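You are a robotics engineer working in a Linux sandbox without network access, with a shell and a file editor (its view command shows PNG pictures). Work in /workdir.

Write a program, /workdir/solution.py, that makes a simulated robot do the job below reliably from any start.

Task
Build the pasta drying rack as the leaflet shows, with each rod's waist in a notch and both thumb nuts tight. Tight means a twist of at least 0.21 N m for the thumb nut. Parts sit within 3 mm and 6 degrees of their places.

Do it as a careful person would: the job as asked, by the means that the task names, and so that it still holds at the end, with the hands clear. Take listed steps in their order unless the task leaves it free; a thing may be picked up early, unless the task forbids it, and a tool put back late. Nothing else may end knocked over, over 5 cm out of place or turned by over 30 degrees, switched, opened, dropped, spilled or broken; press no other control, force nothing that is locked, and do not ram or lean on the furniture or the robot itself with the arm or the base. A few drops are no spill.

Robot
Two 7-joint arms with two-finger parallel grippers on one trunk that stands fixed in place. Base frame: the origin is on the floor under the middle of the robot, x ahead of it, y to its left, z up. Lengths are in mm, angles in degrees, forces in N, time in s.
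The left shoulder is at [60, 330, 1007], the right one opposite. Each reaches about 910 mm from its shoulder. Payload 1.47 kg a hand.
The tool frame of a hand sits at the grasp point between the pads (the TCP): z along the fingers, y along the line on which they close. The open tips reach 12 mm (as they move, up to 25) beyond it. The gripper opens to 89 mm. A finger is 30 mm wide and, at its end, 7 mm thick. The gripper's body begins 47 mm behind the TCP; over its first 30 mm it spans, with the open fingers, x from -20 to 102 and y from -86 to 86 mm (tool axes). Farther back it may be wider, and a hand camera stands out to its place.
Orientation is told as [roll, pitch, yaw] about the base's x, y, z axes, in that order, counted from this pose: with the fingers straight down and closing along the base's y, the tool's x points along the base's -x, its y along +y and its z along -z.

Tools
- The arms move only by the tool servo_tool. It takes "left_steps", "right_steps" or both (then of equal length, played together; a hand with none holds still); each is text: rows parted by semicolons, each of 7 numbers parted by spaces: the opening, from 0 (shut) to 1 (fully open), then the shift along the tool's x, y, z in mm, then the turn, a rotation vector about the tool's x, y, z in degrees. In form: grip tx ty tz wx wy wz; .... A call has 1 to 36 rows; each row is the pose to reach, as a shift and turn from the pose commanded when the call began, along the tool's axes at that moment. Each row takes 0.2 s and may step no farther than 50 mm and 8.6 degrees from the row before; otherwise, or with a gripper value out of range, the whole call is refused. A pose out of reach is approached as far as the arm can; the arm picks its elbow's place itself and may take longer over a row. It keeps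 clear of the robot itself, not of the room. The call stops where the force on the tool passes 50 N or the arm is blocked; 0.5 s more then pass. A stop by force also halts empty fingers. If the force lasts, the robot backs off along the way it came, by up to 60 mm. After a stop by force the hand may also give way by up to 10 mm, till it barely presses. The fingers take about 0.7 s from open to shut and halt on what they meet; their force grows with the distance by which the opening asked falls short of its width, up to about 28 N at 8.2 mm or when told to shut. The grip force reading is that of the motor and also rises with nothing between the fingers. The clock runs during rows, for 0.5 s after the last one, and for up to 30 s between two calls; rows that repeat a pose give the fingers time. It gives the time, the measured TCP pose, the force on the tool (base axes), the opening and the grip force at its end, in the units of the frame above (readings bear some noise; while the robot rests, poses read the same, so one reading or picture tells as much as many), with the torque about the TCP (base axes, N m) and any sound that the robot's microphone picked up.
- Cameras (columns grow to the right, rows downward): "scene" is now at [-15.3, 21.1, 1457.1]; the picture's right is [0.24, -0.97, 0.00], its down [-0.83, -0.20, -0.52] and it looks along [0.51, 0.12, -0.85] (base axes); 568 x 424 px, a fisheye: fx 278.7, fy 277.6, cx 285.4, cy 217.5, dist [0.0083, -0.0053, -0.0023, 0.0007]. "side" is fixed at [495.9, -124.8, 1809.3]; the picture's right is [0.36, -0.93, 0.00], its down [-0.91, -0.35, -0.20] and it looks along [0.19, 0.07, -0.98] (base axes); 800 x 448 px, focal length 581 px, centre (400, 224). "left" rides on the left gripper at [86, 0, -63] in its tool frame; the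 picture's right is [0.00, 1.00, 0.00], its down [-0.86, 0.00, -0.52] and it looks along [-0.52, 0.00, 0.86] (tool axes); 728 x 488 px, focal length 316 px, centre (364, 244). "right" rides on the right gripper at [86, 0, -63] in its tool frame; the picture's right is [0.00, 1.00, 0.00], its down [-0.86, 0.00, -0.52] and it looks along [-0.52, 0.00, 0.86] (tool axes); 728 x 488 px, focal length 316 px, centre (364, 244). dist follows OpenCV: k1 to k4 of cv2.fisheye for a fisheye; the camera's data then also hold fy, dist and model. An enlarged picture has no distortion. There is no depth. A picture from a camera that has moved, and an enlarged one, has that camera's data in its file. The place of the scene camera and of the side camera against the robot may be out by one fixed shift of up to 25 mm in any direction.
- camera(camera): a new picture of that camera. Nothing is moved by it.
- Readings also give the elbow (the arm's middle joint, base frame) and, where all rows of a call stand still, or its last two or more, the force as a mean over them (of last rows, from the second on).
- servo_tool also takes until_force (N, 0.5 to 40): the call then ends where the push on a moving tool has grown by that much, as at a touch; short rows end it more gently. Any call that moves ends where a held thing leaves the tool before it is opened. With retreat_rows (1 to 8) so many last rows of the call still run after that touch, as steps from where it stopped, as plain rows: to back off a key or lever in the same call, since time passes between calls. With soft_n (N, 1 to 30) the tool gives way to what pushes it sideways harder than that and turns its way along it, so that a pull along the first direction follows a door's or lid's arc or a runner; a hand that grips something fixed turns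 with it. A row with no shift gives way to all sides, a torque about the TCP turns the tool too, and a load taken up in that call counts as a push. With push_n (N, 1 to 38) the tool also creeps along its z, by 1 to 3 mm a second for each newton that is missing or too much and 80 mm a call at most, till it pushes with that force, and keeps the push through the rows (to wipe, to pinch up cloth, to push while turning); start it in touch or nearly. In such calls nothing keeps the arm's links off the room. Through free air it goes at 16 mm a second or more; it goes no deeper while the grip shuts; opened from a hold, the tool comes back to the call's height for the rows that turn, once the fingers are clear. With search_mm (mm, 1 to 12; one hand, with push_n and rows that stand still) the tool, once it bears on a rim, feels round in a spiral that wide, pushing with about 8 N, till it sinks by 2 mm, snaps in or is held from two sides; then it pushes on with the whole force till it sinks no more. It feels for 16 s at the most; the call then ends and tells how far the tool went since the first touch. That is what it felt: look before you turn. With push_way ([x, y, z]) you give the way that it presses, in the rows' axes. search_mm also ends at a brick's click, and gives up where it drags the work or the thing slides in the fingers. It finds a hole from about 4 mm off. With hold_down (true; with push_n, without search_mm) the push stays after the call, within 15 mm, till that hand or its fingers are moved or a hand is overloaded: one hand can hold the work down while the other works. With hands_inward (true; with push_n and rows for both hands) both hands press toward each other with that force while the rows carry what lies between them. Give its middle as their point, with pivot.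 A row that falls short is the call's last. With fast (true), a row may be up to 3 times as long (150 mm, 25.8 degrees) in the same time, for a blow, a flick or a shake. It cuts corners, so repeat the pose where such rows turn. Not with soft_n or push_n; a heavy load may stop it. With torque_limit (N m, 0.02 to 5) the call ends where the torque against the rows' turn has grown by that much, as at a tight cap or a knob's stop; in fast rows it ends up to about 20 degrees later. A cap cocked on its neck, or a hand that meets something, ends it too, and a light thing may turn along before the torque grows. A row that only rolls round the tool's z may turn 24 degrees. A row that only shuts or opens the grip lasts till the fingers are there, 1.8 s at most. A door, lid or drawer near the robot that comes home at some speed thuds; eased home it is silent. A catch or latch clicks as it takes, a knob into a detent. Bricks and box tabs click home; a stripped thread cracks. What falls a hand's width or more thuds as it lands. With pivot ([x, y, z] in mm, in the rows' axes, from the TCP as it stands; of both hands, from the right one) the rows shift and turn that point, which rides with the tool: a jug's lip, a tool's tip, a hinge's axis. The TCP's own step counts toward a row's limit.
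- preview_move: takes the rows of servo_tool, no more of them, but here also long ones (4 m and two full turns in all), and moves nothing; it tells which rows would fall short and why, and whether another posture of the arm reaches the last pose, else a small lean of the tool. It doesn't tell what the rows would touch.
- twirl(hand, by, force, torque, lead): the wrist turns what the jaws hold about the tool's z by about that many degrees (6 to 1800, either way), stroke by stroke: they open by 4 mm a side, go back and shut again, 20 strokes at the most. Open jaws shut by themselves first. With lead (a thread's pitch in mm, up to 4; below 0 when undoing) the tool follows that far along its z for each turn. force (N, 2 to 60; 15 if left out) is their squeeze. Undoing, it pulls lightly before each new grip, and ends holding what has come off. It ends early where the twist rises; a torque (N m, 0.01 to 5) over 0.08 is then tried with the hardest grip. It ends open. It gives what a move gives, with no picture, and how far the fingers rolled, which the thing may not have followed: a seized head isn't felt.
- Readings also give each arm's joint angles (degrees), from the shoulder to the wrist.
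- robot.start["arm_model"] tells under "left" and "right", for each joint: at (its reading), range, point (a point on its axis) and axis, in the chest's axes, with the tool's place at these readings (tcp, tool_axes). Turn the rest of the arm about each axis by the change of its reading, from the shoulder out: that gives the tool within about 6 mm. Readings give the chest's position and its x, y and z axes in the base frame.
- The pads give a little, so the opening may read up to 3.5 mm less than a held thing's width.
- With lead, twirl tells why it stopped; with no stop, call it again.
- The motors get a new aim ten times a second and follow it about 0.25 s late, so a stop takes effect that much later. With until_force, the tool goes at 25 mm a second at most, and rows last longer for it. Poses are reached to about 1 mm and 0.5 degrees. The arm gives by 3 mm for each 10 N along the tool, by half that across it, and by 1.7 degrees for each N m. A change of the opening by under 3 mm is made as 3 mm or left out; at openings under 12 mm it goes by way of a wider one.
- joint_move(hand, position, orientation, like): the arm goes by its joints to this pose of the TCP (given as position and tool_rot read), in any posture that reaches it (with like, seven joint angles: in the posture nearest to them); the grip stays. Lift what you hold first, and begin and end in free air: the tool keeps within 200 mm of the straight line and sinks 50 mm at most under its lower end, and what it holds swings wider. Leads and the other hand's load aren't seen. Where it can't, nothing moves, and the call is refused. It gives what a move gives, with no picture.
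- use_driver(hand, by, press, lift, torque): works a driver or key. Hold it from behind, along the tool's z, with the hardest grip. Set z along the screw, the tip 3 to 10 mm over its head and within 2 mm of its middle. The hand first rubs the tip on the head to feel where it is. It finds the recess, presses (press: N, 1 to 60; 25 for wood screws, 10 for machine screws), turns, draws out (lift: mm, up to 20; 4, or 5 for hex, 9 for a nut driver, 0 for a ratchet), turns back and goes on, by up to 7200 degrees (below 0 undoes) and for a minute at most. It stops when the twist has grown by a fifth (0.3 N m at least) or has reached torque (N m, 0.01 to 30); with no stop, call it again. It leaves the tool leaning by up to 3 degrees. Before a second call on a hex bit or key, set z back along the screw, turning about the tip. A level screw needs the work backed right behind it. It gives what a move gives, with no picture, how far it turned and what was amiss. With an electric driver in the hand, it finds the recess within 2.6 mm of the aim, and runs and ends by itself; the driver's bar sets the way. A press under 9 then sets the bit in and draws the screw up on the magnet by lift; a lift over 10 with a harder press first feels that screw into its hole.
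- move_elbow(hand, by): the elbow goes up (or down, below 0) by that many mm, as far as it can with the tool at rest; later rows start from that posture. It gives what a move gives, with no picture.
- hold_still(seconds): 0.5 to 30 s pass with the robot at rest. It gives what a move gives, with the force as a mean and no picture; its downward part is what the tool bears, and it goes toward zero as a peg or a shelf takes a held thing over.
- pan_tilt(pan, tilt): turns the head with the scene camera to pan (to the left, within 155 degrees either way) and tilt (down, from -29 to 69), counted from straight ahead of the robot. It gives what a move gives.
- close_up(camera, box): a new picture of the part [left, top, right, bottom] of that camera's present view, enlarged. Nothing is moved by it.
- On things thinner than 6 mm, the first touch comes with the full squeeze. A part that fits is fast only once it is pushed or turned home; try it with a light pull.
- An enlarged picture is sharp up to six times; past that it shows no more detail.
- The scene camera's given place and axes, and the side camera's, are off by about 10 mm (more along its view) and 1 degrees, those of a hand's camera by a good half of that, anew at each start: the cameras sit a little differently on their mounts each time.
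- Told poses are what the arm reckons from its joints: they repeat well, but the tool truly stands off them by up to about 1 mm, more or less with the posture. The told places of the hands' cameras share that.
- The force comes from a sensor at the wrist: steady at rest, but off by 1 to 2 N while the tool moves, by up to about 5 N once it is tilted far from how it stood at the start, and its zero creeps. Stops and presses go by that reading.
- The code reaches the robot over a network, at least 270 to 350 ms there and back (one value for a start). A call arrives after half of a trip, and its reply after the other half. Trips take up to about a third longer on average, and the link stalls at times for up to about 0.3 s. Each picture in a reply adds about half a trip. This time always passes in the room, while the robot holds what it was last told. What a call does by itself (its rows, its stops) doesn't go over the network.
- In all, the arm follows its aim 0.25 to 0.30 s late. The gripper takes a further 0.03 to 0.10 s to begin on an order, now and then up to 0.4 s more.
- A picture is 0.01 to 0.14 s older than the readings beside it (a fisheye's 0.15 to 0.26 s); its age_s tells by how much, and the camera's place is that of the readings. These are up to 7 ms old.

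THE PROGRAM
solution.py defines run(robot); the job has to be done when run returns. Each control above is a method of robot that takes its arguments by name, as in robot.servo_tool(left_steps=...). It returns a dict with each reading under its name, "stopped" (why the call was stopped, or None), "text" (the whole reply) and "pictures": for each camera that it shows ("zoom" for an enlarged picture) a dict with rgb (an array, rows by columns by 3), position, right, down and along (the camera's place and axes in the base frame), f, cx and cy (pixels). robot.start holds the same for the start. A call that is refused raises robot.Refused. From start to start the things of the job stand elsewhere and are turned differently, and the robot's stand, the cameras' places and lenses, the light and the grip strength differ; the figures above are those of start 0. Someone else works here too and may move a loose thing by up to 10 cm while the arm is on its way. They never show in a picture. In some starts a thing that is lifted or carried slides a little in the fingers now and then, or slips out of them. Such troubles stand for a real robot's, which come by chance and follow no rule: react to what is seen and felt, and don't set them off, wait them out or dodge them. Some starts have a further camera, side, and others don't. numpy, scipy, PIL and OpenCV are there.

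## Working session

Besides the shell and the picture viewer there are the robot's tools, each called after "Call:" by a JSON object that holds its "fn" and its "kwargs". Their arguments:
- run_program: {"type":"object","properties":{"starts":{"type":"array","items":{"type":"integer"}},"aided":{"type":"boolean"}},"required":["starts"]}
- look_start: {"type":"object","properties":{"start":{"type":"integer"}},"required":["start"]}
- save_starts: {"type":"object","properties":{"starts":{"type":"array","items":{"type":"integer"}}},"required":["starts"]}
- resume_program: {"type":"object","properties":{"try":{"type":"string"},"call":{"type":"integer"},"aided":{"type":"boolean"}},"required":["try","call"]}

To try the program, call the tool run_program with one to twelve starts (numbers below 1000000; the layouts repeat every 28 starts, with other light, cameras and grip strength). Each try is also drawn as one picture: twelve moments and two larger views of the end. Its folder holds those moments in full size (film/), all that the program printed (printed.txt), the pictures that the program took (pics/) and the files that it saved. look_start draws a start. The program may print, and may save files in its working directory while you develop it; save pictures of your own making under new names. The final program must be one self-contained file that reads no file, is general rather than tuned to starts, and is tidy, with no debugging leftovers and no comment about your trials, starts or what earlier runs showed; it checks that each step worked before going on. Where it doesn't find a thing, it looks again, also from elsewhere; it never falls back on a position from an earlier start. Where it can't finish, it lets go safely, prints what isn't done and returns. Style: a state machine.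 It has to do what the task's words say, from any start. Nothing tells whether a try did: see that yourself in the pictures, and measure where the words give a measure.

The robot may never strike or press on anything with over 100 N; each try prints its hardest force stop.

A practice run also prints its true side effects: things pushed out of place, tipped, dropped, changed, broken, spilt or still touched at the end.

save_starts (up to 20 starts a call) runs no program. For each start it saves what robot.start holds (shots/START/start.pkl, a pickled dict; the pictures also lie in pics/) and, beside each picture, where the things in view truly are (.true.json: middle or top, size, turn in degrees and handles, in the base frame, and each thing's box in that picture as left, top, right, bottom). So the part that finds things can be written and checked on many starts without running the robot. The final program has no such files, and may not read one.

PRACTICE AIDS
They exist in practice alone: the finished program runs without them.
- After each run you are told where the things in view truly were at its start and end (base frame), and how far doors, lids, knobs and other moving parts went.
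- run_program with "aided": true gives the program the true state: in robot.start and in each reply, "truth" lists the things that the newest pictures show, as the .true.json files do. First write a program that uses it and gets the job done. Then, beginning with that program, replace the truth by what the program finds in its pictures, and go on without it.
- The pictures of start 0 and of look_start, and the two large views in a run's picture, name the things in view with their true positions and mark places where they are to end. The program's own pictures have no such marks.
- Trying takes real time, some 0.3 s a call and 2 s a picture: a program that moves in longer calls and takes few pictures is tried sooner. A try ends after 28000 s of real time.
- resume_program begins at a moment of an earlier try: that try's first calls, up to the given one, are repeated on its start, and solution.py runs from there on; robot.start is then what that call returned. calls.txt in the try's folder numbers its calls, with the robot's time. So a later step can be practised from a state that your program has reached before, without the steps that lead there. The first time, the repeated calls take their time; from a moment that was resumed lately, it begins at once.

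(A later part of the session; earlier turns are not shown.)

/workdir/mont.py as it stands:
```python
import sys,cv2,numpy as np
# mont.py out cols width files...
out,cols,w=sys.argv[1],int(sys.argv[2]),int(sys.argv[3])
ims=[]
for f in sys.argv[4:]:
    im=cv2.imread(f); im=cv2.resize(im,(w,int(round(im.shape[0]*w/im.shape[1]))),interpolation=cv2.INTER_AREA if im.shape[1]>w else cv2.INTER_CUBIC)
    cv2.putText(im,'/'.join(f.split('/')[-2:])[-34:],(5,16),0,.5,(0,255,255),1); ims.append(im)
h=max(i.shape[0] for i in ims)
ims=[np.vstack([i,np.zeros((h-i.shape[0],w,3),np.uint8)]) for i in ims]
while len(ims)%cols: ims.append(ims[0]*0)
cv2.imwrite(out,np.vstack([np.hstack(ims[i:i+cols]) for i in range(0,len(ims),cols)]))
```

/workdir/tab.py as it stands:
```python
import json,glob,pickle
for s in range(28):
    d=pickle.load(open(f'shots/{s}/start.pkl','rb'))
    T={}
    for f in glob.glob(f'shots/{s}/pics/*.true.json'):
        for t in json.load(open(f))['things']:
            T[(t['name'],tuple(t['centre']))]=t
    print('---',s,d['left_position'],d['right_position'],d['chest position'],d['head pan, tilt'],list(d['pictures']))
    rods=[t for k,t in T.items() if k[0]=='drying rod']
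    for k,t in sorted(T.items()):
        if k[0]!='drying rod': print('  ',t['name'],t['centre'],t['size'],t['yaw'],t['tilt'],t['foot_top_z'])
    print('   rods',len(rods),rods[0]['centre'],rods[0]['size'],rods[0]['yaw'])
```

```bash
cd /workdir && cat src/e_arm.py; cat dev.py; cat t11.py
```

```text
# ================================================================ the arms

UPPER_ARM, FOREARM, FOREARM_KINK, WRIST_LENGTH, WRIST_OFFSET = 297.7, 351.1, 12.7, 246.8, 76.0
POINTING_DOWN = np.diag([1.0, -1.0, -1.0, 1.0])     # with the camera toward +x
TOLD_ZERO = np.diag([-1.0, 1.0, -1.0, 1.0])         # the pose from which the robot counts roll, pitch and yaw
TRAVEL_GAP = 18.0


def aimed(position, heading=0.0, lean=0.0, toward=None):
    """A tool pose with the camera on the side of a heading, leaning out of the vertical toward a bearing."""
    toward = heading if toward is None else toward
    return shift(position) @ turn(axis(turn(Z, toward), 1), -lean) @ turn(Z, heading) @ POINTING_DOWN


def backed(pose, distance):
    return pose @ shift(np.multiply.outer(distance, -Z))


def raised(pose, height):
    return shift(np.multiply.outer(height, Z)) @ pose


def links(starts, ends, half):
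    along = unit(ends - starts)
    side = unit(np.cross(along, Z + 0.01 * X))
    poses = shift((starts + ends) / 2)
    poses[:, :3, :3] = np.stack([along, side, np.cross(along, side)], 2)
    return Boxes(poses, np.outer(length(ends - starts) / 2, X) + half)


class Posture:
    """How an arm with its elbow up stands for each of some tool poses."""

    def __init__(self, shoulder, poses):
        tool = axis(poses, 2)
        self.wrist = self.flange = place(poses) - WRIST_LENGTH * tool
        for _ in range(4):
            self.stretch = length(self.wrist - shoulder)
            out = unit(self.wrist - shoulder)
            ahead = np.minimum((UPPER_ARM ** 2 - FOREARM ** 2 + self.stretch ** 2) / (2 * self.stretch), UPPER_ARM)
            rise = np.sqrt(np.maximum(UPPER_ARM ** 2 - ahead ** 2, 0))
            self.elbow = shoulder + ahead[:, None] * out + rise[:, None] * across(Z, out)
            line = unit(self.wrist - self.elbow)
            back = np.cross(line, unit(np.cross(Z, out)))
            self.forearm = unit(line - np.tan(np.radians(FOREARM_KINK)) * back)
            side = across(self.forearm, tool)
            self.wrist = self.flange - WRIST_OFFSET * side
        self.twist = angle_between(across(tool, self.forearm), -back)
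        self.bend = angle_between(tool, self.forearm)
        self.roll = -np.degrees(np.arctan2(dot(side, axis(poses, 1)), dot(side, axis(poses, 0))))

    def strain(self):
        """How near each pose is to what the arm cannot do: nothing for an easy one, infinite beyond it."""
        shares = np.array([(self.stretch - 590) / 52, (400 - self.stretch) / 130, (30 - self.bend) / 22,
                           (self.twist - 70) / 55, (np.abs(self.roll) - 90) / 65])
        return np.where(shares.max(0) > 1, np.inf, np.sum(np.maximum(shares, 0) ** 2, 0))

    def boxes(self):
        return [links(self.wrist, self.flange, 50), links(self.wrist - 340 * self.forearm, self.wrist, (0, 45, 45))]


class Link:
    """The robot, and its latest readings."""

    def __init__(self, robot):
        self.robot, self.readings = robot, robot.start

    def call(self, control, **arguments):
        try:
            reply = getattr(self.robot, control)(**arguments)
        except self.robot.Refused as refusal:
            raise Setback(f"the robot refused {control}: {refusal}") from refusal
        if "left_position" in reply:
            self.readings = reply
        return reply


class Arm:
    def __init__(self, link, world, side):
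        self.link, self.world, self.side = link, world, side
        self.sign = 1 if side == "left" else -1
        self.shoulder = np.array(link.readings["chest position"]) + (60, 330 * self.sign, 0)
        self.other = None
        self.mount, self.white = CAMERA_MOUNT, None
        self.opening = FULL_OPENING     # as asked of the gripper
        self.held = self.hold = None    # the thing in the fingers, and its pose in the tool frame
        self.held_width = 0.0

    def reading(self, name):
        return self.link.readings[f"{self.side}_{name}"]

    def pose(self):
        pose = shift(self.reading("position"))
        pose[:3, :3] = Rotation.from_euler("xyz", self.reading("tool_rot"), degrees=True).as_matrix()
        return pose @ TOLD_ZERO

    # ---- reach and room

    def strain(self, poses):
        return Posture(self.shoulder, np.reshape(poses, (-1, 4, 4))).strain().reshape(np.shape(poses)[:-2])

    def pieces(self, poses, opening):
        """The boxes of the arm at these poses, each with a margin for how roughly it is known."""
        hand = finger_boxes(opening) + (body_boxes(opening) + CAMERA_BOX).grown(3)
        return [hand.at(poses)] + [boxes.grown(8) for boxes in Posture(self.shoulder, poses).boxes()]

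    def clearance(self, poses, obstacles, opening=None, load=None):
        """The gap that the arm, with a load given as boxes in the tool frame, leaves at each pose."""
        poses = np.reshape(poses, (-1, 4, 4))
        pieces = self.pieces(poses, self.reading("gripper_width") if opening is None else opening)
        pieces += [load.at(poses)] if load else []
        return np.min([piece.gaps(obstacles).reshape(len(poses), -1).min(1) for piece in pieces], 0)

    def load(self):
        return self.held.shape.boxes.at(self.hold) if self.held else None

    def surroundings(self):
        other = self.other.pieces(self.other.pose()[None], FULL_OPENING)
        return sum(other, self.world.obstacles(self.held))

    # ---- paths

    def key(self, pose, roll=None):
        """A pose as position, tilt and heading, such that a straight line between two keys never overwinds
        the wrist."""
        tool = axis(pose, 2)
        tilt = unit(np.cross(-Z, tool)) * angle_between(-Z, tool)
        heading = bearing(axis(spin(-tilt) @ pose, 0))
        roll = Posture(self.shoulder, pose[None]).roll[0] if roll is None else roll
        return np.r_[place(pose), tilt[:2], wrap(heading + roll) - roll]

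    @staticmethod
    def sweep(keys, step, angle):
        """The poses along straight lines between keys."""
        line = [keys[:1]]
        for start, end in zip(keys[:-1], keys[1:]):
            change = end - start
            count = max(length(change[:3]) / step, (length(change[3:5]) + abs(change[5])) / angle, 1e-9)
            line.append(np.linspace(start, end, int(np.ceil(count)) + 1)[1:])
        line = np.vstack(line)
        return shift(line[:, :3]) @ spin(line[:, 3:] * (1, 1, 0)) @ turn(Z, line[:, 5]) @ POINTING_DOWN

    def detours(self, start, goal):
        """Ways from one key to another, the shortest first: straight, over things, and round their near side."""
        ways = [[start, goal]]
        for height, nearest, drawn_in in product((0, 860, 930, 1000, 1060, 1120), (2000, 520, 400, 330), (0, 1)):
            first, second = start.copy(), goal.copy()
            for via in (first, second):
                via[0], via[2] = min(via[0], nearest), max(via[2], height)
            ways += [[start, first, second, goal], [start, first, goal], [start, second, goal]] * (1 - drawn_in)
            if drawn_in and nearest < 2000:
                above = [np.r_[end[:2], via[2], end[3:]] for end, via in ((start, first), (goal, second))]
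                ways += [[start, above[0], first, second, goal], [start, first, second, above[1], goal]]
        dice = np.random.default_rng(0)
        for _ in range(150):
            vias = np.linspace(start, goal, 4)[1:3] + dice.normal(size=(2, 6)) * (110, 110, 110, 20, 20, 20)
            ways.append([start, *(vias + (-60, 0, 70, 0, 0, 0)), goal])
        return sorted(map(np.array, ways), key=lambda keys: length(np.diff(keys, axis=0)).sum() + 30 * len(keys))

    def routes(self, goal):
        """Paths from here to a pose on which the arm and its load keep clear of everything known."""
        here, obstacles = self.pose(), self.surroundings()
        ends = self.clearance([here, goal], obstacles, load=self.load())
        for keys in self.detours(self.key(here, self.reading("joint angles")[6]), self.key(goal)):
            poses = self.sweep(keys, 20, 5)
            posture = Posture(self.shoulder, poses)
            gone = np.arange(len(poses)) * 20.0
            awkward = (posture.stretch > 644) | (posture.stretch < 260) | (posture.bend < 6) | (posture.twist > 135)
            needed = np.minimum(TRAVEL_GAP, np.minimum(ends[0] - 1 + 0.15 * gone, ends[1] - 1 + 0.15 * gone[::-1]))
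            if not awkward[3:].any() and (self.clearance(poses, obstacles, load=self.load()) >= needed).all():
                yield self.sweep(keys, 40, 7)[1:]

    # ---- moving

    def rows(self, poses):
        steps = inverse(self.pose()) @ poses
        return "; ".join(" ".join(f"{value:.3f}" for value in (self.opening / FULL_OPENING, *move, *turning))
                         for move, turning in zip(place(steps), rotation_vector(steps)))

    def play(self, poses, **options):
        """Plays poses as rows in one call. Raises a setback if the load is lost or the arm runs into something."""
        reply = self.link.call("servo_tool", **{f"{self.side}_steps": self.rows(np.array(poses))}, **options)
        if self.held:
            self.held.pose = self.pose() @ self.hold
            if self.reading("gripper_width") < self.held_width - 4 or "held thing" in (reply["stopped"] or ""):
                lost, self.held = self.held, None
                raise Setback(f"the {lost.shape.name} slipped out of the fingers")
        if reply["stopped"] and not options:
            raise Setback(f"the {self.side} arm was stopped: {reply['stopped']}")
        return reply

    def follow(self, poses):
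        """Plays a path of any length, and lets the arm come to rest at its end."""
        poses = np.concatenate([poses, poses[-1:]])
        while len(poses):
            turned = length(rotation_vector(inverse(self.pose()) @ poses[:36]))
            count = max(1, int(np.sum(np.maximum.accumulate(turned) < 100)))
            self.play(poses[:count])
            poses = poses[count:]
            if len(poses) and not self.is_at(poses[0], 48, 8.4):
                raise Setback(f"the {self.side} arm fell short of its path")

    def is_at(self, pose, distance, angle):
        error = inverse(self.pose()) @ pose
        return length(place(error)) < distance and length(rotation_vector(error)) < angle

    def line(self, goal, step):
        """The poses on the straight way from here to a pose nearby."""
        here = self.pose()
        change = inverse(here) @ goal
        count = int(np.ceil(max(length(place(change)) / step, length(rotation_vector(change)) / 6, 1)))
        shares = np.arange(1, count + 1)[:, None] / count
        return here @ shift(shares * place(change)) @ spin(shares * rotation_vector(change))

    def go(self, goal, step=25):
        self.follow(self.line(goal, step))

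    def go_exactly(self, goal):
        for _ in range(3):
            if self.is_at(goal, 0.3, 0.2):
                return
            self.go(goal)
        if not self.is_at(goal, 1.0, 0.6):
            raise Setback(f"the {self.side} arm does not reach its aim")

    def feel(self, goal, force, step=4):
        """Goes straight to a pose, unless the tool touches something first. Tells how far short it ended."""
        self.play(self.line(goal, max(step, length(place(goal) - place(self.pose())) / 35)), until_force=force)
        return float(length(place(goal) - place(self.pose())))

    def reaches(self, poses):
        sparse = np.concatenate([poses[:-1:len(poses) // 34 + 1], poses[-1:]])
        reply = self.link.call("preview_move", **{f"{self.side}_steps": self.rows(sparse)})
        return "every row is in reach" in reply["text"]

    def travel(self, goal, may_unwind=True):
        """Goes to a pose by a free path, by way of a fresh posture if the present one does not lead there."""
        for poses in islice(self.routes(goal), 3):
            if self.reaches(poses):
                self.follow(poses)
                if not self.is_at(goal, 8, 3):
                    raise Setback(f"the {self.side} arm fell short of its aim")
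                return
        if not may_unwind:
            raise Setback(f"the {self.side} arm finds no way")
        self.unwind()
        self.travel(goal, False)

    def homes(self):
        """Poses to wait in, in front of the table and well to the arm's own side."""
        return [aimed((x, self.sign * y, z), self.sign * 20, 15) for x, y, z in
                ((420, 540, 1060), (400, 460, 1100), (450, 600, 1100))]

    def is_parked(self):
        return any(self.is_at(home, 30, 15) for home in self.homes())

    def is_natural(self):
        joints = self.reading("joint angles")
        return abs(joints[4]) < 75 and joints[5] > 0 and abs(wrap(joints[0] + joints[2])) < 100

    def park(self):
        if not self.is_parked():
            self.travel(self.homes()[0])
        if not self.is_natural():
            self.unwind()

    def unwind(self):
        """Takes the natural posture, by the joints. They swing wide, so first the arm leaves the table."""
        if place(self.pose())[0] > 480 and self.world.base:
            aside = self.pose()
            aside[:3, 3] = place(self.homes()[0])
            for goal in (self.homes()[0], aside):
                poses = next(self.routes(goal), None)
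                if poses is not None and self.reaches(poses):
                    self.follow(poses)
                    break
        for home in self.homes():
            angles = Rotation.from_matrix((home @ TOLD_ZERO)[:3, :3]).as_euler("xyz", degrees=True)
            like = [float(bearing(place(home) - self.shoulder)), -20.0, 0.0, 55.0, 0.0, 60.0, 0.0]
            try:
                self.link.call("joint_move", hand=self.side, position=place(home).tolist(),
                               orientation=angles.tolist(), like=like)
            except Setback:
                continue
            if self.is_parked():
                return
        raise Setback(f"the {self.side} arm cannot take its natural posture")

    # ---- the fingers

    def set_opening(self, opening):
        self.held, self.opening = None, min(opening, FULL_OPENING)
        if abs(self.reading("gripper_width") - self.opening) > 1.5:
            self.play([self.pose()] * 2)

    def close_on(self, thing, width):
        """Shuts the fingers, and checks by their opening that they hold the thing."""
        self.set_opening(0.0)
        self.held_width = self.reading("gripper_width")
        if abs(self.held_width - width) > 3.5:
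            raise Setback(f"the fingers did not close on the {thing.shape.name} as they should")
        self.held, self.hold = thing, inverse(self.pose()) @ thing.pose

    # ---- the camera

    def picture(self):
        return self.link.call("camera", camera=self.side)["pictures"][self.side]

    def view(self, picture, pose, opening):
        return View(picture, pose @ self.mount, self.white, (finger_boxes(opening) + body_boxes(opening)).at(pose))

    def look(self):
        return self.view(self.picture(), self.pose(), self.reading("gripper_width"))

    def viewpoints(self, points, distance, count, like=None, ignoring=()):
        """Tool poses from which the camera sees some points, from above and from different sides."""
        like = self.pose() if like is None else like
        middle = points.mean(0)
        outward = bearing(middle - self.shoulder)
        turns = np.array([like] + [aimed((0, 0, 0), outward + heading, lean, outward)
                                   for heading, lean in product((0, -45, 45, -90, 90), (15, 31, 45))])
        turns[:, :3, 3] = 0
        rays = unit(np.array(list(product((0, -0.25, 0.25, -0.5, 0.5), (-0.5, -0.25, 0, 0.15), [1]))))
        ranges = distance * np.array([1, 1.3, 1.7, 2.2])
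        turned, ray, far = np.array(list(product(*map(range, (len(turns), len(rays), len(ranges)))))).T
        cameras = turns[turned] @ self.mount
        sights = np.einsum("nij,nj->ni", cameras[:, :3, :3], rays[ray])
        poses = shift(middle - ranges[far, None] * sights - place(cameras)) @ turns[turned]
        costs = (0.5 * self.strain(poses) + 0.5 * far + (turned > 0) * 0.5 + angle_between(sights, -Z) / 40
                 + length(rotation_vector(inverse(like) @ turns))[turned] / 150)
        obstacles, hiding, chosen = self.surroundings(), self.world.others(self.held, *ignoring).grown(-1), []
        own = finger_boxes(self.reading("gripper_width")) + body_boxes(FULL_OPENING) + (self.load() or Boxes())
        for _ in range(400):
            i = int(np.argmin(costs))
            if len(chosen) == count or not np.isfinite(costs[i]):
                break
            costs[i], camera = np.inf, poses[i] @ self.mount
            local = carry(inverse(camera), points)
            seen = (np.abs(local[:, :2]) < local[:, 2:] * (1.05, 0.68)).all(1)
            seen &= ~(own.at(poses[i]) + hiding).hide(place(camera), points)
            if seen.mean() > 0.7 and self.clearance(poses[i], obstacles, load=self.load())[0] > TRAVEL_GAP:
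                chosen.append(poses[i])
                costs[angle_between(sights, sights[i]) < 24] = np.inf
        return chosen

    def look_at(self, points, distance, count, like=None, ignoring=()):
        """Views of some points. In each, what the hand holds counts as being in the way."""
        views = []
        for pose in self.viewpoints(points, distance, count, like, ignoring):
            self.travel(pose)
            views.append(self.look())
            if self.held:
                views[-1].in_the_way += self.held.boxes().grown(2)
        if not views:
            raise Setback(f"the {self.side} arm finds no place to look from")
        return views
import pickle,sys,glob,time,json
for f in sorted(glob.glob('/workdir/src/[a-h]_*.py')): exec(compile(open(f).read(),f,'exec'))
def told_pose(read,h):
    T=shift(read[h+'_position']);T[:3,:3]=Rotation.from_euler('xyz',read[h+'_tool_rot'],degrees=True).as_matrix();return T@np.diag([-1.,1.,-1.,1.])
SH={'pasta rack base':BASE,'square post':POST,'notched beam':BEAM,'clamp rail':RAIL,'drying rod':ROD,'thumb nut':NUT,'rack rod board':ROD_BOARD,'rack frame board':FRAME_BOARD}
def truth_pose(t):
    yaw=t['yaw']+(90 if t['name'] in('square post','drying rod','rack rod board','rack frame board') else 0)
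    T=shift(t['centre'])@turn(Z,yaw)
    if 'board' in t['name']:T[2,3]=746
    if t['name']=='thumb nut':T[2,3]+=2
    return T@shift((-20,0,0)) if t['name']=='square post' else T
def overlay(v,things,others=None,k=1):
    im=cv2.resize(np.clip(v.image,0,255).astype(np.uint8)[...,::-1],None,fx=k,fy=k,interpolation=cv2.INTER_CUBIC)
    for t in things:
        o=boxes_of(x for x in (things if others is None else others) if x is not t)
        e=EdgeEvidence(v,t.shape,t.pose,o,0)
        if e.count:
            for p,g in zip(e.pixels,e.pull(np.zeros(e.count),.9)[1]): cv2.circle(im,tuple(((p+.5)*k).astype(int)),max(1,k//2),(0,255,0) if g>.5 else (0,0,255),-1)
    return im
def grid(ims,cols):
    ims=list(ims);ims+=[np.zeros_like(ims[0])]*(-len(ims)%cols)
    return np.vstack([np.hstack(ims[i:i+cols]) for i in range(0,len(ims),cols)])
def pp(T): return '%s x%s z%s'%(place(T).round(1),axis(T,0).round(3),axis(T,2).round(3))
np.set_printoptions(suppress=True,linewidth=200)
from dev import *
for st in (2,):
  for h in ('right','left'):
    for f in sorted(glob.glob(f'runs/010_start{st}/?_{h}_*.pkl')):
        d=pickle.load(open(f,'rb'))['read'];T=told_pose(d,h);P=Posture(np.array([60,330*(1 if h=='left' else -1),1007.]),T[None])
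        print(h,np.round(d[h+'_joint angles']),'twist',P.twist.round(),'bend',P.bend.round(),'roll',P.roll.round(),'stretch',P.stretch.round(),P.elbow.round(),d[h+'_elbow'],P.strain().round(2))
```

```bash
cd /workdir && cat old/x_lib.py old/e5.py; cat t9.py; python3 t11.py; python3 tab.py | head -70
```

```text
import numpy as np, cv2, pickle, os, time
from scipy.spatial.transform import Rotation as Rot
from scipy.optimize import least_squares
R0=np.diag([-1.,1.,-1.])
def rot(axis,deg):
    a=np.asarray(axis,float); return Rot.from_rotvec(a/np.linalg.norm(a)*np.radians(deg)).as_matrix()
X,Y,Z=np.eye(3)
def from_rpy(r): return Rot.from_euler('xyz',r,degrees=True).as_matrix()@R0
def to_rpy(R): return Rot.from_matrix(R@R0).as_euler('xyz',degrees=True)
def tool(yaw=0,lean=0,az=None):
    """camera on far side at yaw 0; lean outward about azimuth az"""
    az=yaw if az is None else az
    return rot(rot(Z,az)@Y,-lean)@rot(Z,yaw+180)@R0
class Kin:
    def __init__(s,m,chest):
        s.at=np.array(m['at']);s.rng=np.array(m['range']);s.pt=np.array(m['point'])+chest;s.ax=np.array(m['axis']);s.ax/=np.linalg.norm(s.ax,axis=1)[:,None]
        s.tcp=np.array(m['tcp'])+chest; s.R=Rot.from_matrix(np.array(m['tool_axes']).T).as_matrix()
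    def fk(s,q):
        R=np.eye(3);t=np.zeros(3);pts=[];axs=[]
        Rs=Rot.from_rotvec(s.ax*np.radians(q-s.at)[:,None]).as_matrix()
        for i in range(7):
            pts.append(R@s.pt[i]+t);axs.append(R@s.ax[i])
            t=t+R@(s.pt[i]-Rs[i]@s.pt[i]);R=R@Rs[i]
        return R@s.tcp+t,R@s.R,np.array(pts),np.array(axs)
    def ik(s,p,R,q0,w=0.02):
        def f(q):
            a,b,_,_=s.fk(q)
            return np.r_[a-p,Rot.from_matrix(b@R.T).as_rotvec()*300,w*(q-q0)*np.array([1,.2,2,.2,1,.2,.2])]
        r=least_squares(f,np.clip(q0,s.rng[:,0]+3,s.rng[:,1]-3),bounds=(s.rng[:,0]+2,s.rng[:,1]-2))
        return r.x,np.linalg.norm(r.fun[:6])
class Rig:
    def __init__(s,robot):
        s.r=robot;s.last=robot.start;s.grip={'left':1.,'right':1.};s.n=0
        if 'arm_model' in robot.start:
            s.kin={h:Kin(robot.start['arm_model'][h],np.array([0,0,1007.])) for h in s.grip}
        s.log=[]
    def call(s,name,**k):
        r=getattr(s.r,name)(**k);s.n+=1
        if 'left_position' in r: s.last=r
        return r
    def pose(s,h): return np.array(s.last[h+'_position']),from_rpy(s.last[h+'_tool_rot'])
    def jm(s,h,p,R,like=(0,30,0,100,0,70,0)):
        q,e=s.kin[h].ik(np.array(p,float),R,np.array(like,float))
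        print('jm',h,p,np.round(q),round(e,2))
        r=s.call('joint_move',hand=h,position=[float(v) for v in p],orientation=[float(v) for v in to_rpy(R)],like=[float(v) for v in q])
        print('   ->',r[h+'_position'],r[h+'_tool_rot'],r[h+'_joint angles'],r['stopped'],r['time_s']);return r
    def move(s,h,p=None,R=None,grip=None,step=40,astep=8,hold=0,**k):
        p0,Ra=s.pose(h);p=p0 if p is None else np.array(p,float);R=Ra if R is None else R
        if grip is not None:s.grip[h]=grip
        d=Ra.T@(p-p0);w=np.degrees(Rot.from_matrix(Ra.T@R).as_rotvec())
        n=int(max(1,np.ceil(np.linalg.norm(d)/step),np.ceil(np.linalg.norm(w)/astep)))
        rows=[np.r_[s.grip[h],d*i/n,w*i/n] for i in range(1,n+1)]; rows+=[rows[-1]]*hold
        r=s.call('servo_tool',**{h+'_steps':';'.join(' '.join('%.3f'%v for v in x) for x in rows)},**k)
        print('mv',h,np.round(p,1),'->',r[h+'_position'],r[h+'_tool_rot'],'F',r[h+'_force'],'w',r[h+'_gripper_width'],r[h+'_finger_force'],r[h+'_joint angles'],r['stopped'],r['time_s']);return r
    def shot(s,cam,name,box=None):
        r=s.call('camera',camera=cam) if box is None else s.call('close_up',camera=cam,box=[int(v) for v in box])
        p=r['pictures'][cam if box is None else 'zoom']
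        cv2.imwrite(name+'.png',p['rgb'][:,:,::-1])
        pickle.dump(dict(pic=p,cam=cam,read={k:v for k,v in s.last.items() if k!='pictures'},truth=r.get('truth')),open(name+'.pkl','wb'))
        return p
def proj(p,P):
    d=np.array(P,float)-p['position'];z=d@p['along']
    return np.stack([p['cx']+p['f']*(d@p['right'])/z,p['cy']+p['f']*(d@p['down'])/z],-1)
def show(g,*names):
    r=g.call('camera',camera='side');T=r['truth'];T=T if isinstance(T,list) else T['things']
    for t in T:
        if t['name'] in names: print('   T',t['name'],t['centre'],t['yaw'],t['tilt'],t['foot_top_z'])
    return T
def rel(g,h,d,n=1,grip=None,hold=0,**k):
    p,R=g.pose(h)
    if grip is not None:g.grip[h]=grip
    d=R.T@np.array(d,float)
    rows=[np.r_[g.grip[h],d*i/n,0,0,0] for i in range(1,n+1)]; rows+=[rows[-1]]*hold
    if 'push_way' in k: k['push_way']=[float(v) for v in R.T@np.array(k['push_way'],float)]
    r=g.call('servo_tool',**{h+'_steps':';'.join(' '.join('%.3f'%v for v in x) for x in rows)},**k)
    print('rel',h,k,'->',r[h+'_position'],r[h+'_tool_rot'],'F',r[h+'_force'],r[h+'_ft_torque'],'w',r[h+'_gripper_width'],r[h+'_finger_force'],r['stopped'],r['time_s'])
    print('      ',[l for l in r['text'].split('\n') if not l.startswith(('left_','right_','chest','head','time'))]);return r

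def run(robot):
    robot.start['arm_model']=pickle.load(open('/workdir/shots/0/start.pkl','rb'))['arm_model']
    g=Rig(robot); h='right'
    c=np.array([623,-50.5,0]);yaw=-0.5;B=rot(Z,yaw)
    def bar(name,y,ztop,depth,zseat):
        L=10;R=tool(0,L)
        corner=np.array([-13,0,24.5]) # lowest
        G=np.array([735,y,ztop-depth])-R@np.array([0,0,25.])+[0,0,2]
        g.jm(h,G+[0,0,60],R);g.move(h,G,R,grip=.55);g.move(h,G,R)
        g.move(h,grip=0,hold=3);g.shot(h,name+'_grip')
        p,R=g.pose(h);loc=R.T@(np.array([705,y,ztop])-p)
        g.move(h,p+[-40,0,250],R);show(g,name)
        R2=rot(Z,90+yaw)@R
        top=c+[0,0,991+12+(ztop-760)]
        g.move(h,top-R2@loc,R2);g.move(h,top-R2@loc,R2)
        g.shot(h,name+'_over');show(g,name)
        rel(g,h,[0,0,-(12+991-zseat+3)],n=12,until_force=5)
        g.shot(h,name+'_touch');show(g,name)
        if g.pose(h)[0][2]+(R2@loc)[2]>zseat+ztop-760+8:
            rel(g,h,[0,0,0],n=5,push_n=10,push_way=[0,0,-1],search_mm=4)
            show(g,name)
        rel(g,h,[0,0,0],n=4,grip=.55)
        rel(g,h,[0,0,70],n=3)
        show(g,name,'square post','drying rod','pasta rack base')
        g.shot(h,name+'_done')
        g.move(h,[550,-400,1100],tool(0,0))
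    print('calls',g.n)
    h='left'
    T=[t for t in show(g) if t['name']=='drying rod']
    for i,t in enumerate(T):
        L=20;Q=rot(Z,t['yaw']+90);R=Q@tool(0,L);C=np.array(t['centre'])
        G=C+Q@np.array([-45,0,-6])-R@np.array([0,0,25.])
        g.move(h,[G[0]-40,G[1],1060],R);g.move(h,G+[0,0,40],R,grip=.26);g.move(h,G,R,grip=.26);g.move(h,G,R)
        g.move(h,grip=0,hold=3)
        p,R=g.pose(h);loc=R.T@(C-p)
        g.move(h,p+[-40,0,260],R)
        R2=B@Q.T@R;N=c+B@np.array([0,-94.5+27*i,967+20])
        g.move(h,N-R2@loc+[0,0,30],R2);g.move(h,N-R2@loc,R2);g.move(h,N-R2@loc,R2)
        rel(g,h,[0,0,-26],n=10,until_force=2)
        rel(g,h,[0,0,0],n=4,grip=.21)
        rel(g,h,[0,0,60],n=3)
    g.shot(h,'rods');g.move(h,[450,350,1100],tool(0,0));show(g,'drying rod')
    print('calls',g.n)
    h='right'
    bar('clamp rail',-304,772,8,971)
    print('calls',g.n)

    R=tool(-10,22);N=np.array([776,-511,748.])
    G=N+[0,0,-1]-R@np.array([-3,0,24.])
    g.move(h,G+[0,0,80],R,grip=.5);g.move(h,G+[0,0,20],R);g.move(h,G,R,until_force=5);g.move(h,grip=0,hold=3);g.shot(h,'nut_grip')
    p,R=g.pose(h);g.move(h,p+[0,0,50],R);g.move(h,p+[-150,-20,10],R);rel(g,h,[0,0,-14],n=7,until_force=3);rel(g,h,[0,0,0],n=3,grip=.45);rel(g,h,[0,0,60],n=2)
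    t=[t for t in show(g,'thumb nut') if t['name']=='thumb nut' and t['centre'][0]<660][0]
    R=tool(0,0);G=np.array(t['centre'])+[0,0,21.]
    g.move(h,G+[0,0,30],R);g.move(h,G,R);g.move(h,G,R);g.shot(h,'nut_pre');g.move(h,grip=0,hold=3);g.shot(h,'nut_grip2')
    p,R=g.pose(h);g.move(h,p+[0,0,280],R)
    S=c+B@np.array([0,-118,991+29+8.]);g.move(h,S+[0,0,20],R);g.move(h,S,R);g.move(h,S,R);g.shot(h,'nut_over');show(g,'thumb nut')
    rel(g,h,[0,0,-16],n=8,until_force=3);g.shot(h,'nut_touch');show(g,'thumb nut')
    print('calls',g.n)
    for i in range(4):
        r=g.call('twirl',hand=h,by=1440,force=15,torque=0.3,lead=1.0)
        print([l for l in r['text'].split('\n') if not l.startswith(('left_','chest','head','right_joint','right_elbow'))])
        show(g,'thumb nut','pasta rack base')
        if r['stopped']:break
    g.shot(h,'nut_end');rel(g,h,[0,0,60],n=2);g.shot(h,'nut_end2')
from dev import *
ims=[]
for st in (2,8,18,4):
    vs=[];tr={}
    for h in ('right','left'):
        ds=[pickle.load(open(f,'rb')) for f in sorted(glob.glob(f'runs/010_start{st}/s_{h}_*.pkl'))]
        pics=[d['pic'] for d in ds];w=table_colour(pics);M=camera_mount(pics,w)
        vs+=[View(d['pic'],told_pose(d['read'],h)@M,w,(finger_boxes(88.7)+body_boxes(88.7)).at(told_pose(d['read'],h))) for d in ds]
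        for d in ds:
            for t in d['truth']: tr[t['name'],tuple(t['centre'])]=t
    W=World();t0=time.time();W.read(vs);print('== start',st,round(time.time()-t0,1),'s')
    for t in W.things():
        T=min((truth_pose(x) for x in tr.values() if SH.get(x['name']) is t.shape),key=lambda T:length(place(T)-place(t.pose)),default=SAME)
        print('  ',t.shape.name,place(t.pose).round(1),'err',(place(t.pose)-place(T)).round(1),'yaw',round(float(wrap(bearing(axis(t.pose,0))-bearing(axis(T,0)),360 if t.shape is POST else 180)),1),'up',axis(t.pose,2).round(2),'like %.2f'%likeness(vs,t,W.others(t)))
    ims+=[overlay(vs[1],W.things()),overlay(vs[4],W.things()),cv2.resize(np.repeat(np.clip(W.room*3,0,255).astype(np.uint8)[::-1,::-1,None],3,2),(728,488))]
cv2.imwrite('v/a.png',grid(ims,3))
right [ -9.  11.  16. 120. -18.  20.  21.] twist [17.] bend [19.] roll [16.] stretch [432.] [[ 164. -318. 1286.]] [166.0, -331.9, 1284.9] [0.25]
right [  -0.   -1.    2.  136. -128.    1.  129.] twist [64.] bend [9.] roll [71.] stretch [390.] [[ 122. -318. 1298.]] [108.9, -329.0, 1301.0] [0.92]
right [-16.  18.  17. 114. -10.  29.   8.] twist [13.] bend [29.] roll [1.] stretch [457.] [[ 197. -328. 1271.]] [197.1, -351.8, 1270.0] [0.]
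right [-22.  -6.  27. 129.  20.  29. -69.] twist [20.] bend [28.] roll [-66.] stretch [393.] [[  84. -327. 1304.]] [83.1, -312.9, 1302.9] [0.01]
right [ -19.    4.   24.  130.   36.   26. -136.] twist [41.] bend [27.] roll [-138.] stretch [391.] [[ 131. -325. 1296.]] [130.9, -331.9, 1295.9] [0.56]
right [-44.  -9.  49. 139.  12.  18.  55.] twist [14.] bend [17.] roll [68.] stretch [347.] [[  83. -329. 1304.]] [81.1, -294.9, 1302.1] [0.51]
right [-84. -14.  95. 143.   1.   3. 124.] twist [56.] bend [11.] roll [167.] stretch [348.] [[ 119. -325. 1299.]] [104.1, -249.1, 1289.9] [inf]
right [-129.  -47.  110.  111.   98.   57.  -66.] twist [67.] bend [23.] roll [-61.] stretch [462.] [[ 221. -339. 1257.]] [239.0, -184.0, 1195.2] [0.11]
right [-95. -47.  79. 107.  58.  64. -29.] twist [14.] bend [43.] roll [11.] stretch [466.] [[ 116. -322. 1299.]] [131.1, -127.1, 1212.8] [0.]
right [-29.   6.  -4. 114.  29.  37. -53.] twist [30.] bend [37.] roll [-52.] stretch [457.] [[ 130. -376. 1293.]] [131.1, -374.1, 1293.0] [0.]
right [-14.   2.   6. 121.   9.  26. -14.] twist [16.] bend [26.] roll [-15.] stretch [426.] [[ 122. -338. 1298.]] [121.2, -339.0, 1297.9] [0.03]
right [ -4.  -6.  22. 129. -15.  28.  29.] twist [23.] bend [29.] roll [32.] stretch [395.] [[  84. -322. 1304.]] [81.1, -312.1, 1302.8] [0.]
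left [ 24.  31.  14.  88. -37.  41.  58.] twist [30.] bend [39.] roll [-53.] stretch [546.] [[ 218.  221. 1234.]] [233.0, 239.9, 1232.0] [0.]
left [ 39.  16.   3. 118. -75.  30. 104.] twist [74.] bend [29.] roll [-104.] stretch [439.] [[ 159.  242. 1274.]] [161.9, 244.2, 1273.0] [0.05]
left [ 17.  32.  15.  91. -26.  43.  46.] twist [20.] bend [41.] roll [-39.] stretch [537.] [[ 232.  235. 1231.]] [246.0, 259.1, 1228.2] [0.]
left [  9.  16.  29. 104. -27.  35.  -6.] twist [19.] bend [32.] roll [14.] stretch [489.] [[ 159.  259. 1279.]] [179.1, 285.0, 1276.0] [0.]
left [ -4.  25.  40. 110. -28.  22. -58.] twist [16.] bend [20.] roll [84.] stretch [466.] [[ 183.  248. 1265.]] [222.9, 307.9, 1254.9] [0.22]
left [ 43.  13.  -8. 114. -30.  32. 118.] twist [35.] bend [33.] roll [-120.] stretch [459.] [[ 154.  263. 1282.]] [149.1, 257.1, 1281.9] [0.21]
left [ 70.  26. -33. 109. -28.  29. 175.] twist [50.] bend [36.] roll [173.] stretch [482.] [[ 181.  225. 1258.]] [143.0, 183.0, 1252.0] [inf]
left [ -2.  35.  24. 106. -42.   4.  55.] twist [81.] bend [5.] roll [58.] stretch [477.] [[ 243.  259. 1231.]] [266.2, 316.0, 1220.9] [inf]
left [ 13.  27.  31.  78. -34.  62.  51.] twist [21.] bend [57.] roll [-43.] stretch [574.] [[ 196.  230. 1252.]] [223.0, 263.1, 1247.0] [0.]
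left [  6. -10.  -2. 134.  -5.  25.   8.] twist [13.] bend [25.] roll [-7.] stretch [369.] [[  62.  330. 1305.]] [62.0, 332.0, 1305.1] [0.1]
left [ 18.  14.  12. 104. -29.  38.  47.] twist [27.] bend [36.] roll [-45.] stretch [493.] [[ 167.  273. 1279.]] [173.0, 282.9, 1278.3] [0.]
--- 0 [460.5, 266.7, 1042.1] [428.4, -175.4, 1077.0] [-0.2, 0.1, 1007.0] [13.7, 58.6] ['scene', 'right', 'left', 'side']
   clamp rail [705.0, -304.0, 766.0] [266.0, 26.0, 12.0] 0.0 0 [760.0, 772.0]
   notched beam [705.0, -246.0, 770.0] [266.0, 30.0, 20.0] 0.0 0 [760.0, 780.0]
   pasta rack base [762.0, -49.0, 754.0] [280.0, 150.0, 28.0] -91.0 0 [740.0, 768.0]
   rack rod board [690.0, 261.0, 754.0] [260.0, 310.0, 28.0] -82.0 0 [740.0, 768.0]
   square post [707.0, -408.0, 771.0] [22.0, 22.0, 245.0] -90.0 90 [760.0, 782.0]
   square post [707.0, -358.0, 771.0] [22.0, 22.0, 245.0] -90.0 90 [760.0, 782.0]
   thumb nut [696.0, -493.0, 753.0] [28.0, 28.0, 16.0] -1.0 90 [735.0, 771.0]
   thumb nut [776.0, -511.0, 748.0] [28.0, 28.0, 16.0] 28.0 0 [740.0, 756.0]
   rods 8 [675.0, 369.0, 768.0] [12.0, 240.0, 12.0] -82.0
--- 1 [410.0, 214.9, 1065.0] [424.5, -184.8, 1053.6] [0.1, 0.2, 1007.1] [11.5, 25.3] ['scene', 'right', 'left', 'side']
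   clamp rail [696.0, -350.0, 766.0] [266.0, 26.0, 12.0] -2.0 0 [760.0, 772.0]
   notched beam [698.0, -292.0, 770.0] [266.0, 30.0, 20.0] -2.0 0 [760.0, 780.0]
   pasta rack base [740.0, -95.0, 754.0] [280.0, 150.0, 28.0] -85.0 0 [740.0, 768.0]
   rack rod board [718.0, 214.0, 754.0] [260.0, 310.0, 28.0] -93.0 0 [740.0, 768.0]
   square post [694.0, -454.0, 771.0] [22.0, 22.0, 245.0] -92.0 90 [760.0, 782.0]
   square post [696.0, -404.0, 771.0] [22.0, 22.0, 245.0] -92.0 90 [760.0, 782.0]
   thumb nut [579.0, -513.0, 760.0] [28.0, 28.0, 16.0] 12.0 0 [752.0, 768.0]
   thumb nut [739.0, -573.0, 748.0] [28.0, 28.0, 16.0] 13.0 0 [740.0, 756.0]
   rods 8 [724.0, 322.0, 768.0] [12.0, 240.0, 12.0] -93.0
--- 2 [443.5, 132.3, 1025.7] [312.4, -640.4, 1022.3] [0.0, 0.1, 1007.0] [-6.3, 54.0] ['scene', 'right', 'left', 'side']
   clamp rail [711.0, -478.0, 766.0] [266.0, 26.0, 12.0] -2.0 0 [760.0, 772.0]
   notched beam [713.0, -420.0, 770.0] [266.0, 30.0, 20.0] -2.0 0 [760.0, 780.0]
   pasta rack base [733.0, -201.0, 754.0] [280.0, 150.0, 28.0] -91.0 0 [740.0, 768.0]
   rack rod board [695.0, 91.0, 754.0] [260.0, 310.0, 28.0] -91.0 0 [740.0, 768.0]
   square post [709.0, -582.0, 771.0] [22.0, 22.0, 245.0] -92.0 90 [760.0, 782.0]
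   square post [711.0, -532.0, 771.0] [22.0, 22.0, 245.0] -92.0 90 [760.0, 782.0]
   thumb nut [569.0, -629.0, 760.0] [28.0, 28.0, 16.0] 59.0 0 [752.0, 768.0]
   thumb nut [663.0, -640.0, 760.0] [28.0, 28.0, 16.0] -3.0 0 [752.0, 768.0]
   rods 8 [698.0, 200.0, 768.0] [12.0, 240.0, 12.0] -91.0
--- 3 [450.9, 667.2, 1047.1] [436.3, -154.8, 998.0] [0.0, 0.0, 1006.9] [-9.0, 43.2] ['scene', 'right', 'left', 'side']
   clamp rail [699.0, -398.0, 766.0] [266.0, 26.0, 12.0] -1.0 0 [760.0, 772.0]
   notched beam [700.0, -340.0, 770.0] [266.0, 30.0, 20.0] -1.0 0 [760.0, 780.0]
   pasta rack base [754.0, -142.0, 754.0] [280.0, 150.0, 28.0] -86.0 0 [740.0, 768.0]
   square post [700.0, -502.0, 771.0] [22.0, 22.0, 245.0] -91.0 90 [760.0, 782.0]
   square post [701.0, -452.0, 771.0] [22.0, 22.0, 245.0] -91.0 90 [760.0, 782.0]
   thumb nut [682.0, -614.0, 748.0] [28.0, 28.0, 16.0] -9.0 0 [740.0, 756.0]
   thumb nut [747.0, -636.0, 748.0] [28.0, 28.0, 16.0] -44.0 0 [740.0, 756.0]
   rods 8 [732.0, 277.0, 768.0] [12.0, 240.0, 12.0] -98.0
--- 4 [457.8, 659.1, 1026.1] [575.9, -259.3, 998.8] [0.2, 0.1, 1006.9] [-21.2, 39.6] ['scene', 'right', 'left', 'side']
   clamp rail [727.0, -428.0, 766.0] [266.0, 26.0, 12.0] 2.0 0 [760.0, 772.0]
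   notched beam [725.0, -370.0, 770.0] [266.0, 30.0, 20.0] 2.0 0 [760.0, 780.0]
   pasta rack base [768.0, -174.0, 754.0] [280.0, 150.0, 28.0] -94.0 0 [740.0, 768.0]
   rack frame board [728.0, -474.0, 750.0] [260.0, 310.0, 20.0] -88.0 0 [740.0, 760.0]
   square post [731.0, -482.0, 771.0] [22.0, 22.0, 245.0] -88.0 90 [760.0, 782.0]
   square post [733.0, -532.0, 771.0] [22.0, 22.0, 245.0] -88.0 90 [760.0, 782.0]
   thumb nut [575.0, -250.0, 748.0] [28.0, 28.0, 16.0] 145.0 0 [740.0, 756.0]
   thumb nut [627.0, -583.0, 760.0] [28.0, 28.0, 16.0] -109.0 0 [752.0, 768.0]
   rods 8 [707.0, 276.0, 768.0] [12.0, 240.0, 12.0] -84.0
--- 5 [454.8, 663.0, 997.7] [338.6, -617.3, 1056.7] [0.0, 0.1, 1006.9] [-8.8, 56.5] ['scene', 'right', 'left', 'side']
   clamp rail [717.0, -404.0, 766.0] [266.0, 26.0, 12.0] -5.0 0 [760.0, 772.0]
   notched beam [722.0, -347.0, 770.0] [266.0, 30.0, 20.0] -5.0 0 [760.0, 780.0]
   pasta rack base [745.0, -147.0, 754.0] [280.0, 150.0, 28.0] -89.0 0 [740.0, 768.0]
   square post [711.0, -508.0, 771.0] [22.0, 22.0, 245.0] -95.0 90 [760.0, 782.0]
   square post [715.0, -458.0, 771.0] [22.0, 22.0, 245.0] -95.0 90 [760.0, 782.0]
   thumb nut [716.0, -650.0, 748.0] [28.0, 28.0, 16.0] -144.0 0 [740.0, 756.0]
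   thumb nut [780.0, -573.0, 760.0] [28.0, 28.0, 16.0] 55.0 0 [752.0, 768.0]
   rods 8 [707.0, 263.0, 768.0] [12.0, 240.0, 12.0] -86.0
--- 6 [382.6, 566.6, 1072.1] [530.6, -302.7, 1028.4] [-0.3, -0.0, 1007.2] [-26.0, 47.0] ['scene', 'right', 'left', 'side']
   clamp rail [705.0, -454.0, 766.0] [266.0, 26.0, 12.0] 0.0 0 [760.0, 772.0]
   notched beam [705.0, -396.0, 770.0] [266.0, 30.0, 20.0] 0.0 0 [760.0, 780.0]
   pasta rack base [735.0, -200.0, 754.0] [280.0, 150.0, 28.0] -90.0 0 [740.0, 768.0]
   rack frame board [705.0, -500.0, 750.0] [260.0, 310.0, 20.0] -90.0 0 [740.0, 760.0]
   square post [707.0, -558.0, 771.0] [22.0, 22.0, 245.0] -90.0 90 [760.0, 782.0]
   square post [707.0, -508.0, 771.0] [22.0, 22.0, 245.0] -90.0 90 [760.0, 782.0]
   thumb nut [607.0, -657.0, 748.0] [28.0, 28.0, 16.0] -128.0 0 [740.0, 756.0]
   thumb nut [828.0, -615.0, 760.0] [28.0, 28.0, 16.0] -112.0 0 [752.0, 768.0]
   rods 8 [725.0, 221.0, 768.0] [12.0, 240.0, 12.0] -102.0
--- 7 [441.9, 136.5, 1033.4] [415.0, -205.4, 1064.4] [0.0, -0.1, 1007.0] [0.9, 24.3] ['scene', 'right', 'left', 'side']
   clamp rail [701.0, -446.0, 766.0] [266.0, 26.0, 12.0] -2.0 0 [760.0, 772.0]Traceback (most recent call last):
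  File "/workdir/tab.py", line 11, in <module>
    if k[0]!='drying rod': print('  ',t['name'],t['centre'],t['size'],t['yaw'],t['tilt'],t['foot_top_z'])
                           ~~~~~^^^^^^^^^^^^^^^^^^^^^^^^^^^^^^^^^^^^^^^^^^^^^^^^^^^^^^^^^^^^^^^^^^^^^^^^^
BrokenPipeError: [Errno 32] Broken pipe
```

View /workdir/start0/pics/000_scene.png

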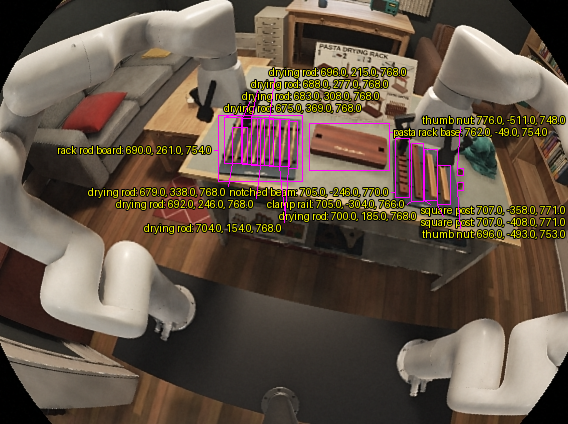

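View /workdir/start0/pics/000_side.png

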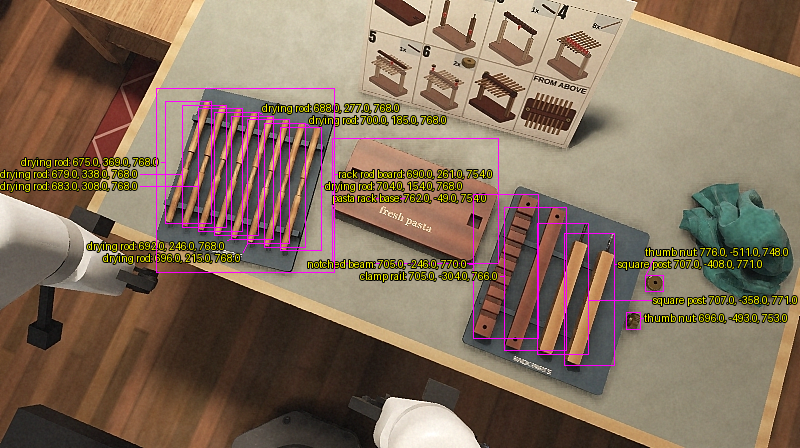

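```bash
cd /workdir && cat old/e3.py | head -50; ls runs/009_start0 | head -60; python3 mont.py v/a.png 3 620 "runs/009_start0/notched beam_over.png" "runs/009_start0/notched beam_done.png" "runs/009_start0/clamp rail_over.png" "runs/009_start0/clamp rail_done.png" runs/009_start0/nut_over.png runs/009_start0/rods.png
```

```text
def show(g,*names):
    r=g.call('camera',camera='side');T=r['truth'];T=T if isinstance(T,list) else T['things']
    for t in T:
        if t['name'] in names: print('   T',t['name'],t['centre'],t['yaw'],t['tilt'],t['foot_top_z'])
    return T
def rel(g,h,d,n=1,grip=None,hold=0,**k):
    p,R=g.pose(h)
    if grip is not None:g.grip[h]=grip
    d=R.T@np.array(d,float)
    rows=[np.r_[g.grip[h],d*i/n,0,0,0] for i in range(1,n+1)]; rows+=[rows[-1]]*hold
    if 'push_way' in k: k['push_way']=[float(v) for v in R.T@np.array(k['push_way'],float)]
    r=g.call('servo_tool',**{h+'_steps':';'.join(' '.join('%.3f'%v for v in x) for x in rows)},**k)
    print('rel',h,k,'->',r[h+'_position'],r[h+'_tool_rot'],'F',r[h+'_force'],r[h+'_ft_torque'],'w',r[h+'_gripper_width'],r[h+'_finger_force'],r['stopped'],r['time_s'])
    print('      ',[l for l in r['text'].split('\n') if not l.startswith(('left_','right_','chest','head','time'))]);return r
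def run(robot):
    g=Rig(robot)
    g.call('pan_tilt',pan=-8,tilt=50)
    h='right'
    g.jm('left',[450,350,1050],tool(0,0))
    g.jm(h,[600,-150,950],tool(0,0))
    R=tool(0,42); 
    edge=np.array([837,-49,768.])
    tcp=edge-R@np.array([-15,0,-2.])+[0,0,2]
    g.jm(h,tcp+[12,0,50],R)
    g.move(h,tcp+[12,0,0],R,until_force=5)
    rel(g,h,[-160,0,0],n=20)
    rel(g,h,[30,0,40],n=3)
    T=show(g,'pasta rack base')
    b=[t for t in T if t['name']=='pasta rack base'][0]
    c=np.array(b['centre']);yaw=b['yaw']+90
    for y,sg in ((-358,1),(-408,-1)):
        g.jm(h,[700,y,850],tool(0,0))
        g.move(h,[700,y,783],tool(0,0),grip=.45)
        g.move(h,grip=0,hold=4)
        g.move(h,[680,y,930],tool(0,0))
        m=c+rot(Z,yaw)@np.array([0,118*sg,0]);R=tool(90+yaw,90)
        p=m-R@np.array([0,0,12.]);p[2]=768+115.5+40
        g.move(h,p,R);g.move(h,p,R)
        g.shot(h,f'post{sg}')
        show(g,'square post')
        rel(g,h,[0,0,-35],n=3)
        rel(g,h,[0,0,-35],n=10,until_force=6)
        rel(g,h,[0,0,0],n=5,push_n=20,push_way=[0,0,-1],search_mm=4)
        show(g,'square post','pasta rack base')
        rel(g,h,[0,0,0],n=4,grip=.6)
        g.move(h,g.pose(h)[0]-R@np.array([0,0,70.])+[0,0,10])
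        show(g,'square post','pasta rack base')
        g.move(h,[600,m[1]-150,1080],tool(0,0))
    print('calls',g.n)
    for i,sg in enumerate((1,-1)):
calls.txt
clamp rail_done.pkl
clamp rail_done.png
clamp rail_grip.pkl
clamp rail_grip.png
clamp rail_over.pkl
clamp rail_over.png
clamp rail_touch.pkl
clamp rail_touch.png
film
film.png
nut_end.pkl
nut_end.png
nut_end2.pkl
nut_end2.png
nut_grip.pkl
nut_grip.png
nut_grip2.pkl
nut_grip2.png
nut_over.pkl
nut_over.png
nut_pre.pkl
nut_pre.png
nut_touch.pkl
nut_touch.png
pics
printed.txt
rods.pkl
rods.png
solution.py[ WARN:0@0.009] global loadsave.cpp:275 findDecoder imread_('runs/009_start0/notched beam_over.png'): can't open/read file: check file path/integrity
Traceback (most recent call last):
  File "/workdir/mont.py", line 6, in <module>
    im=cv2.imread(f); im=cv2.resize(im,(w,int(round(im.shape[0]*w/im.shape[1]))),interpolation=cv2.INTER_AREA if im.shape[1]>w else cv2.INTER_CUBIC)
                                                    ^^^^^^^^
AttributeError: 'NoneType' object has no attribute 'shape'
```

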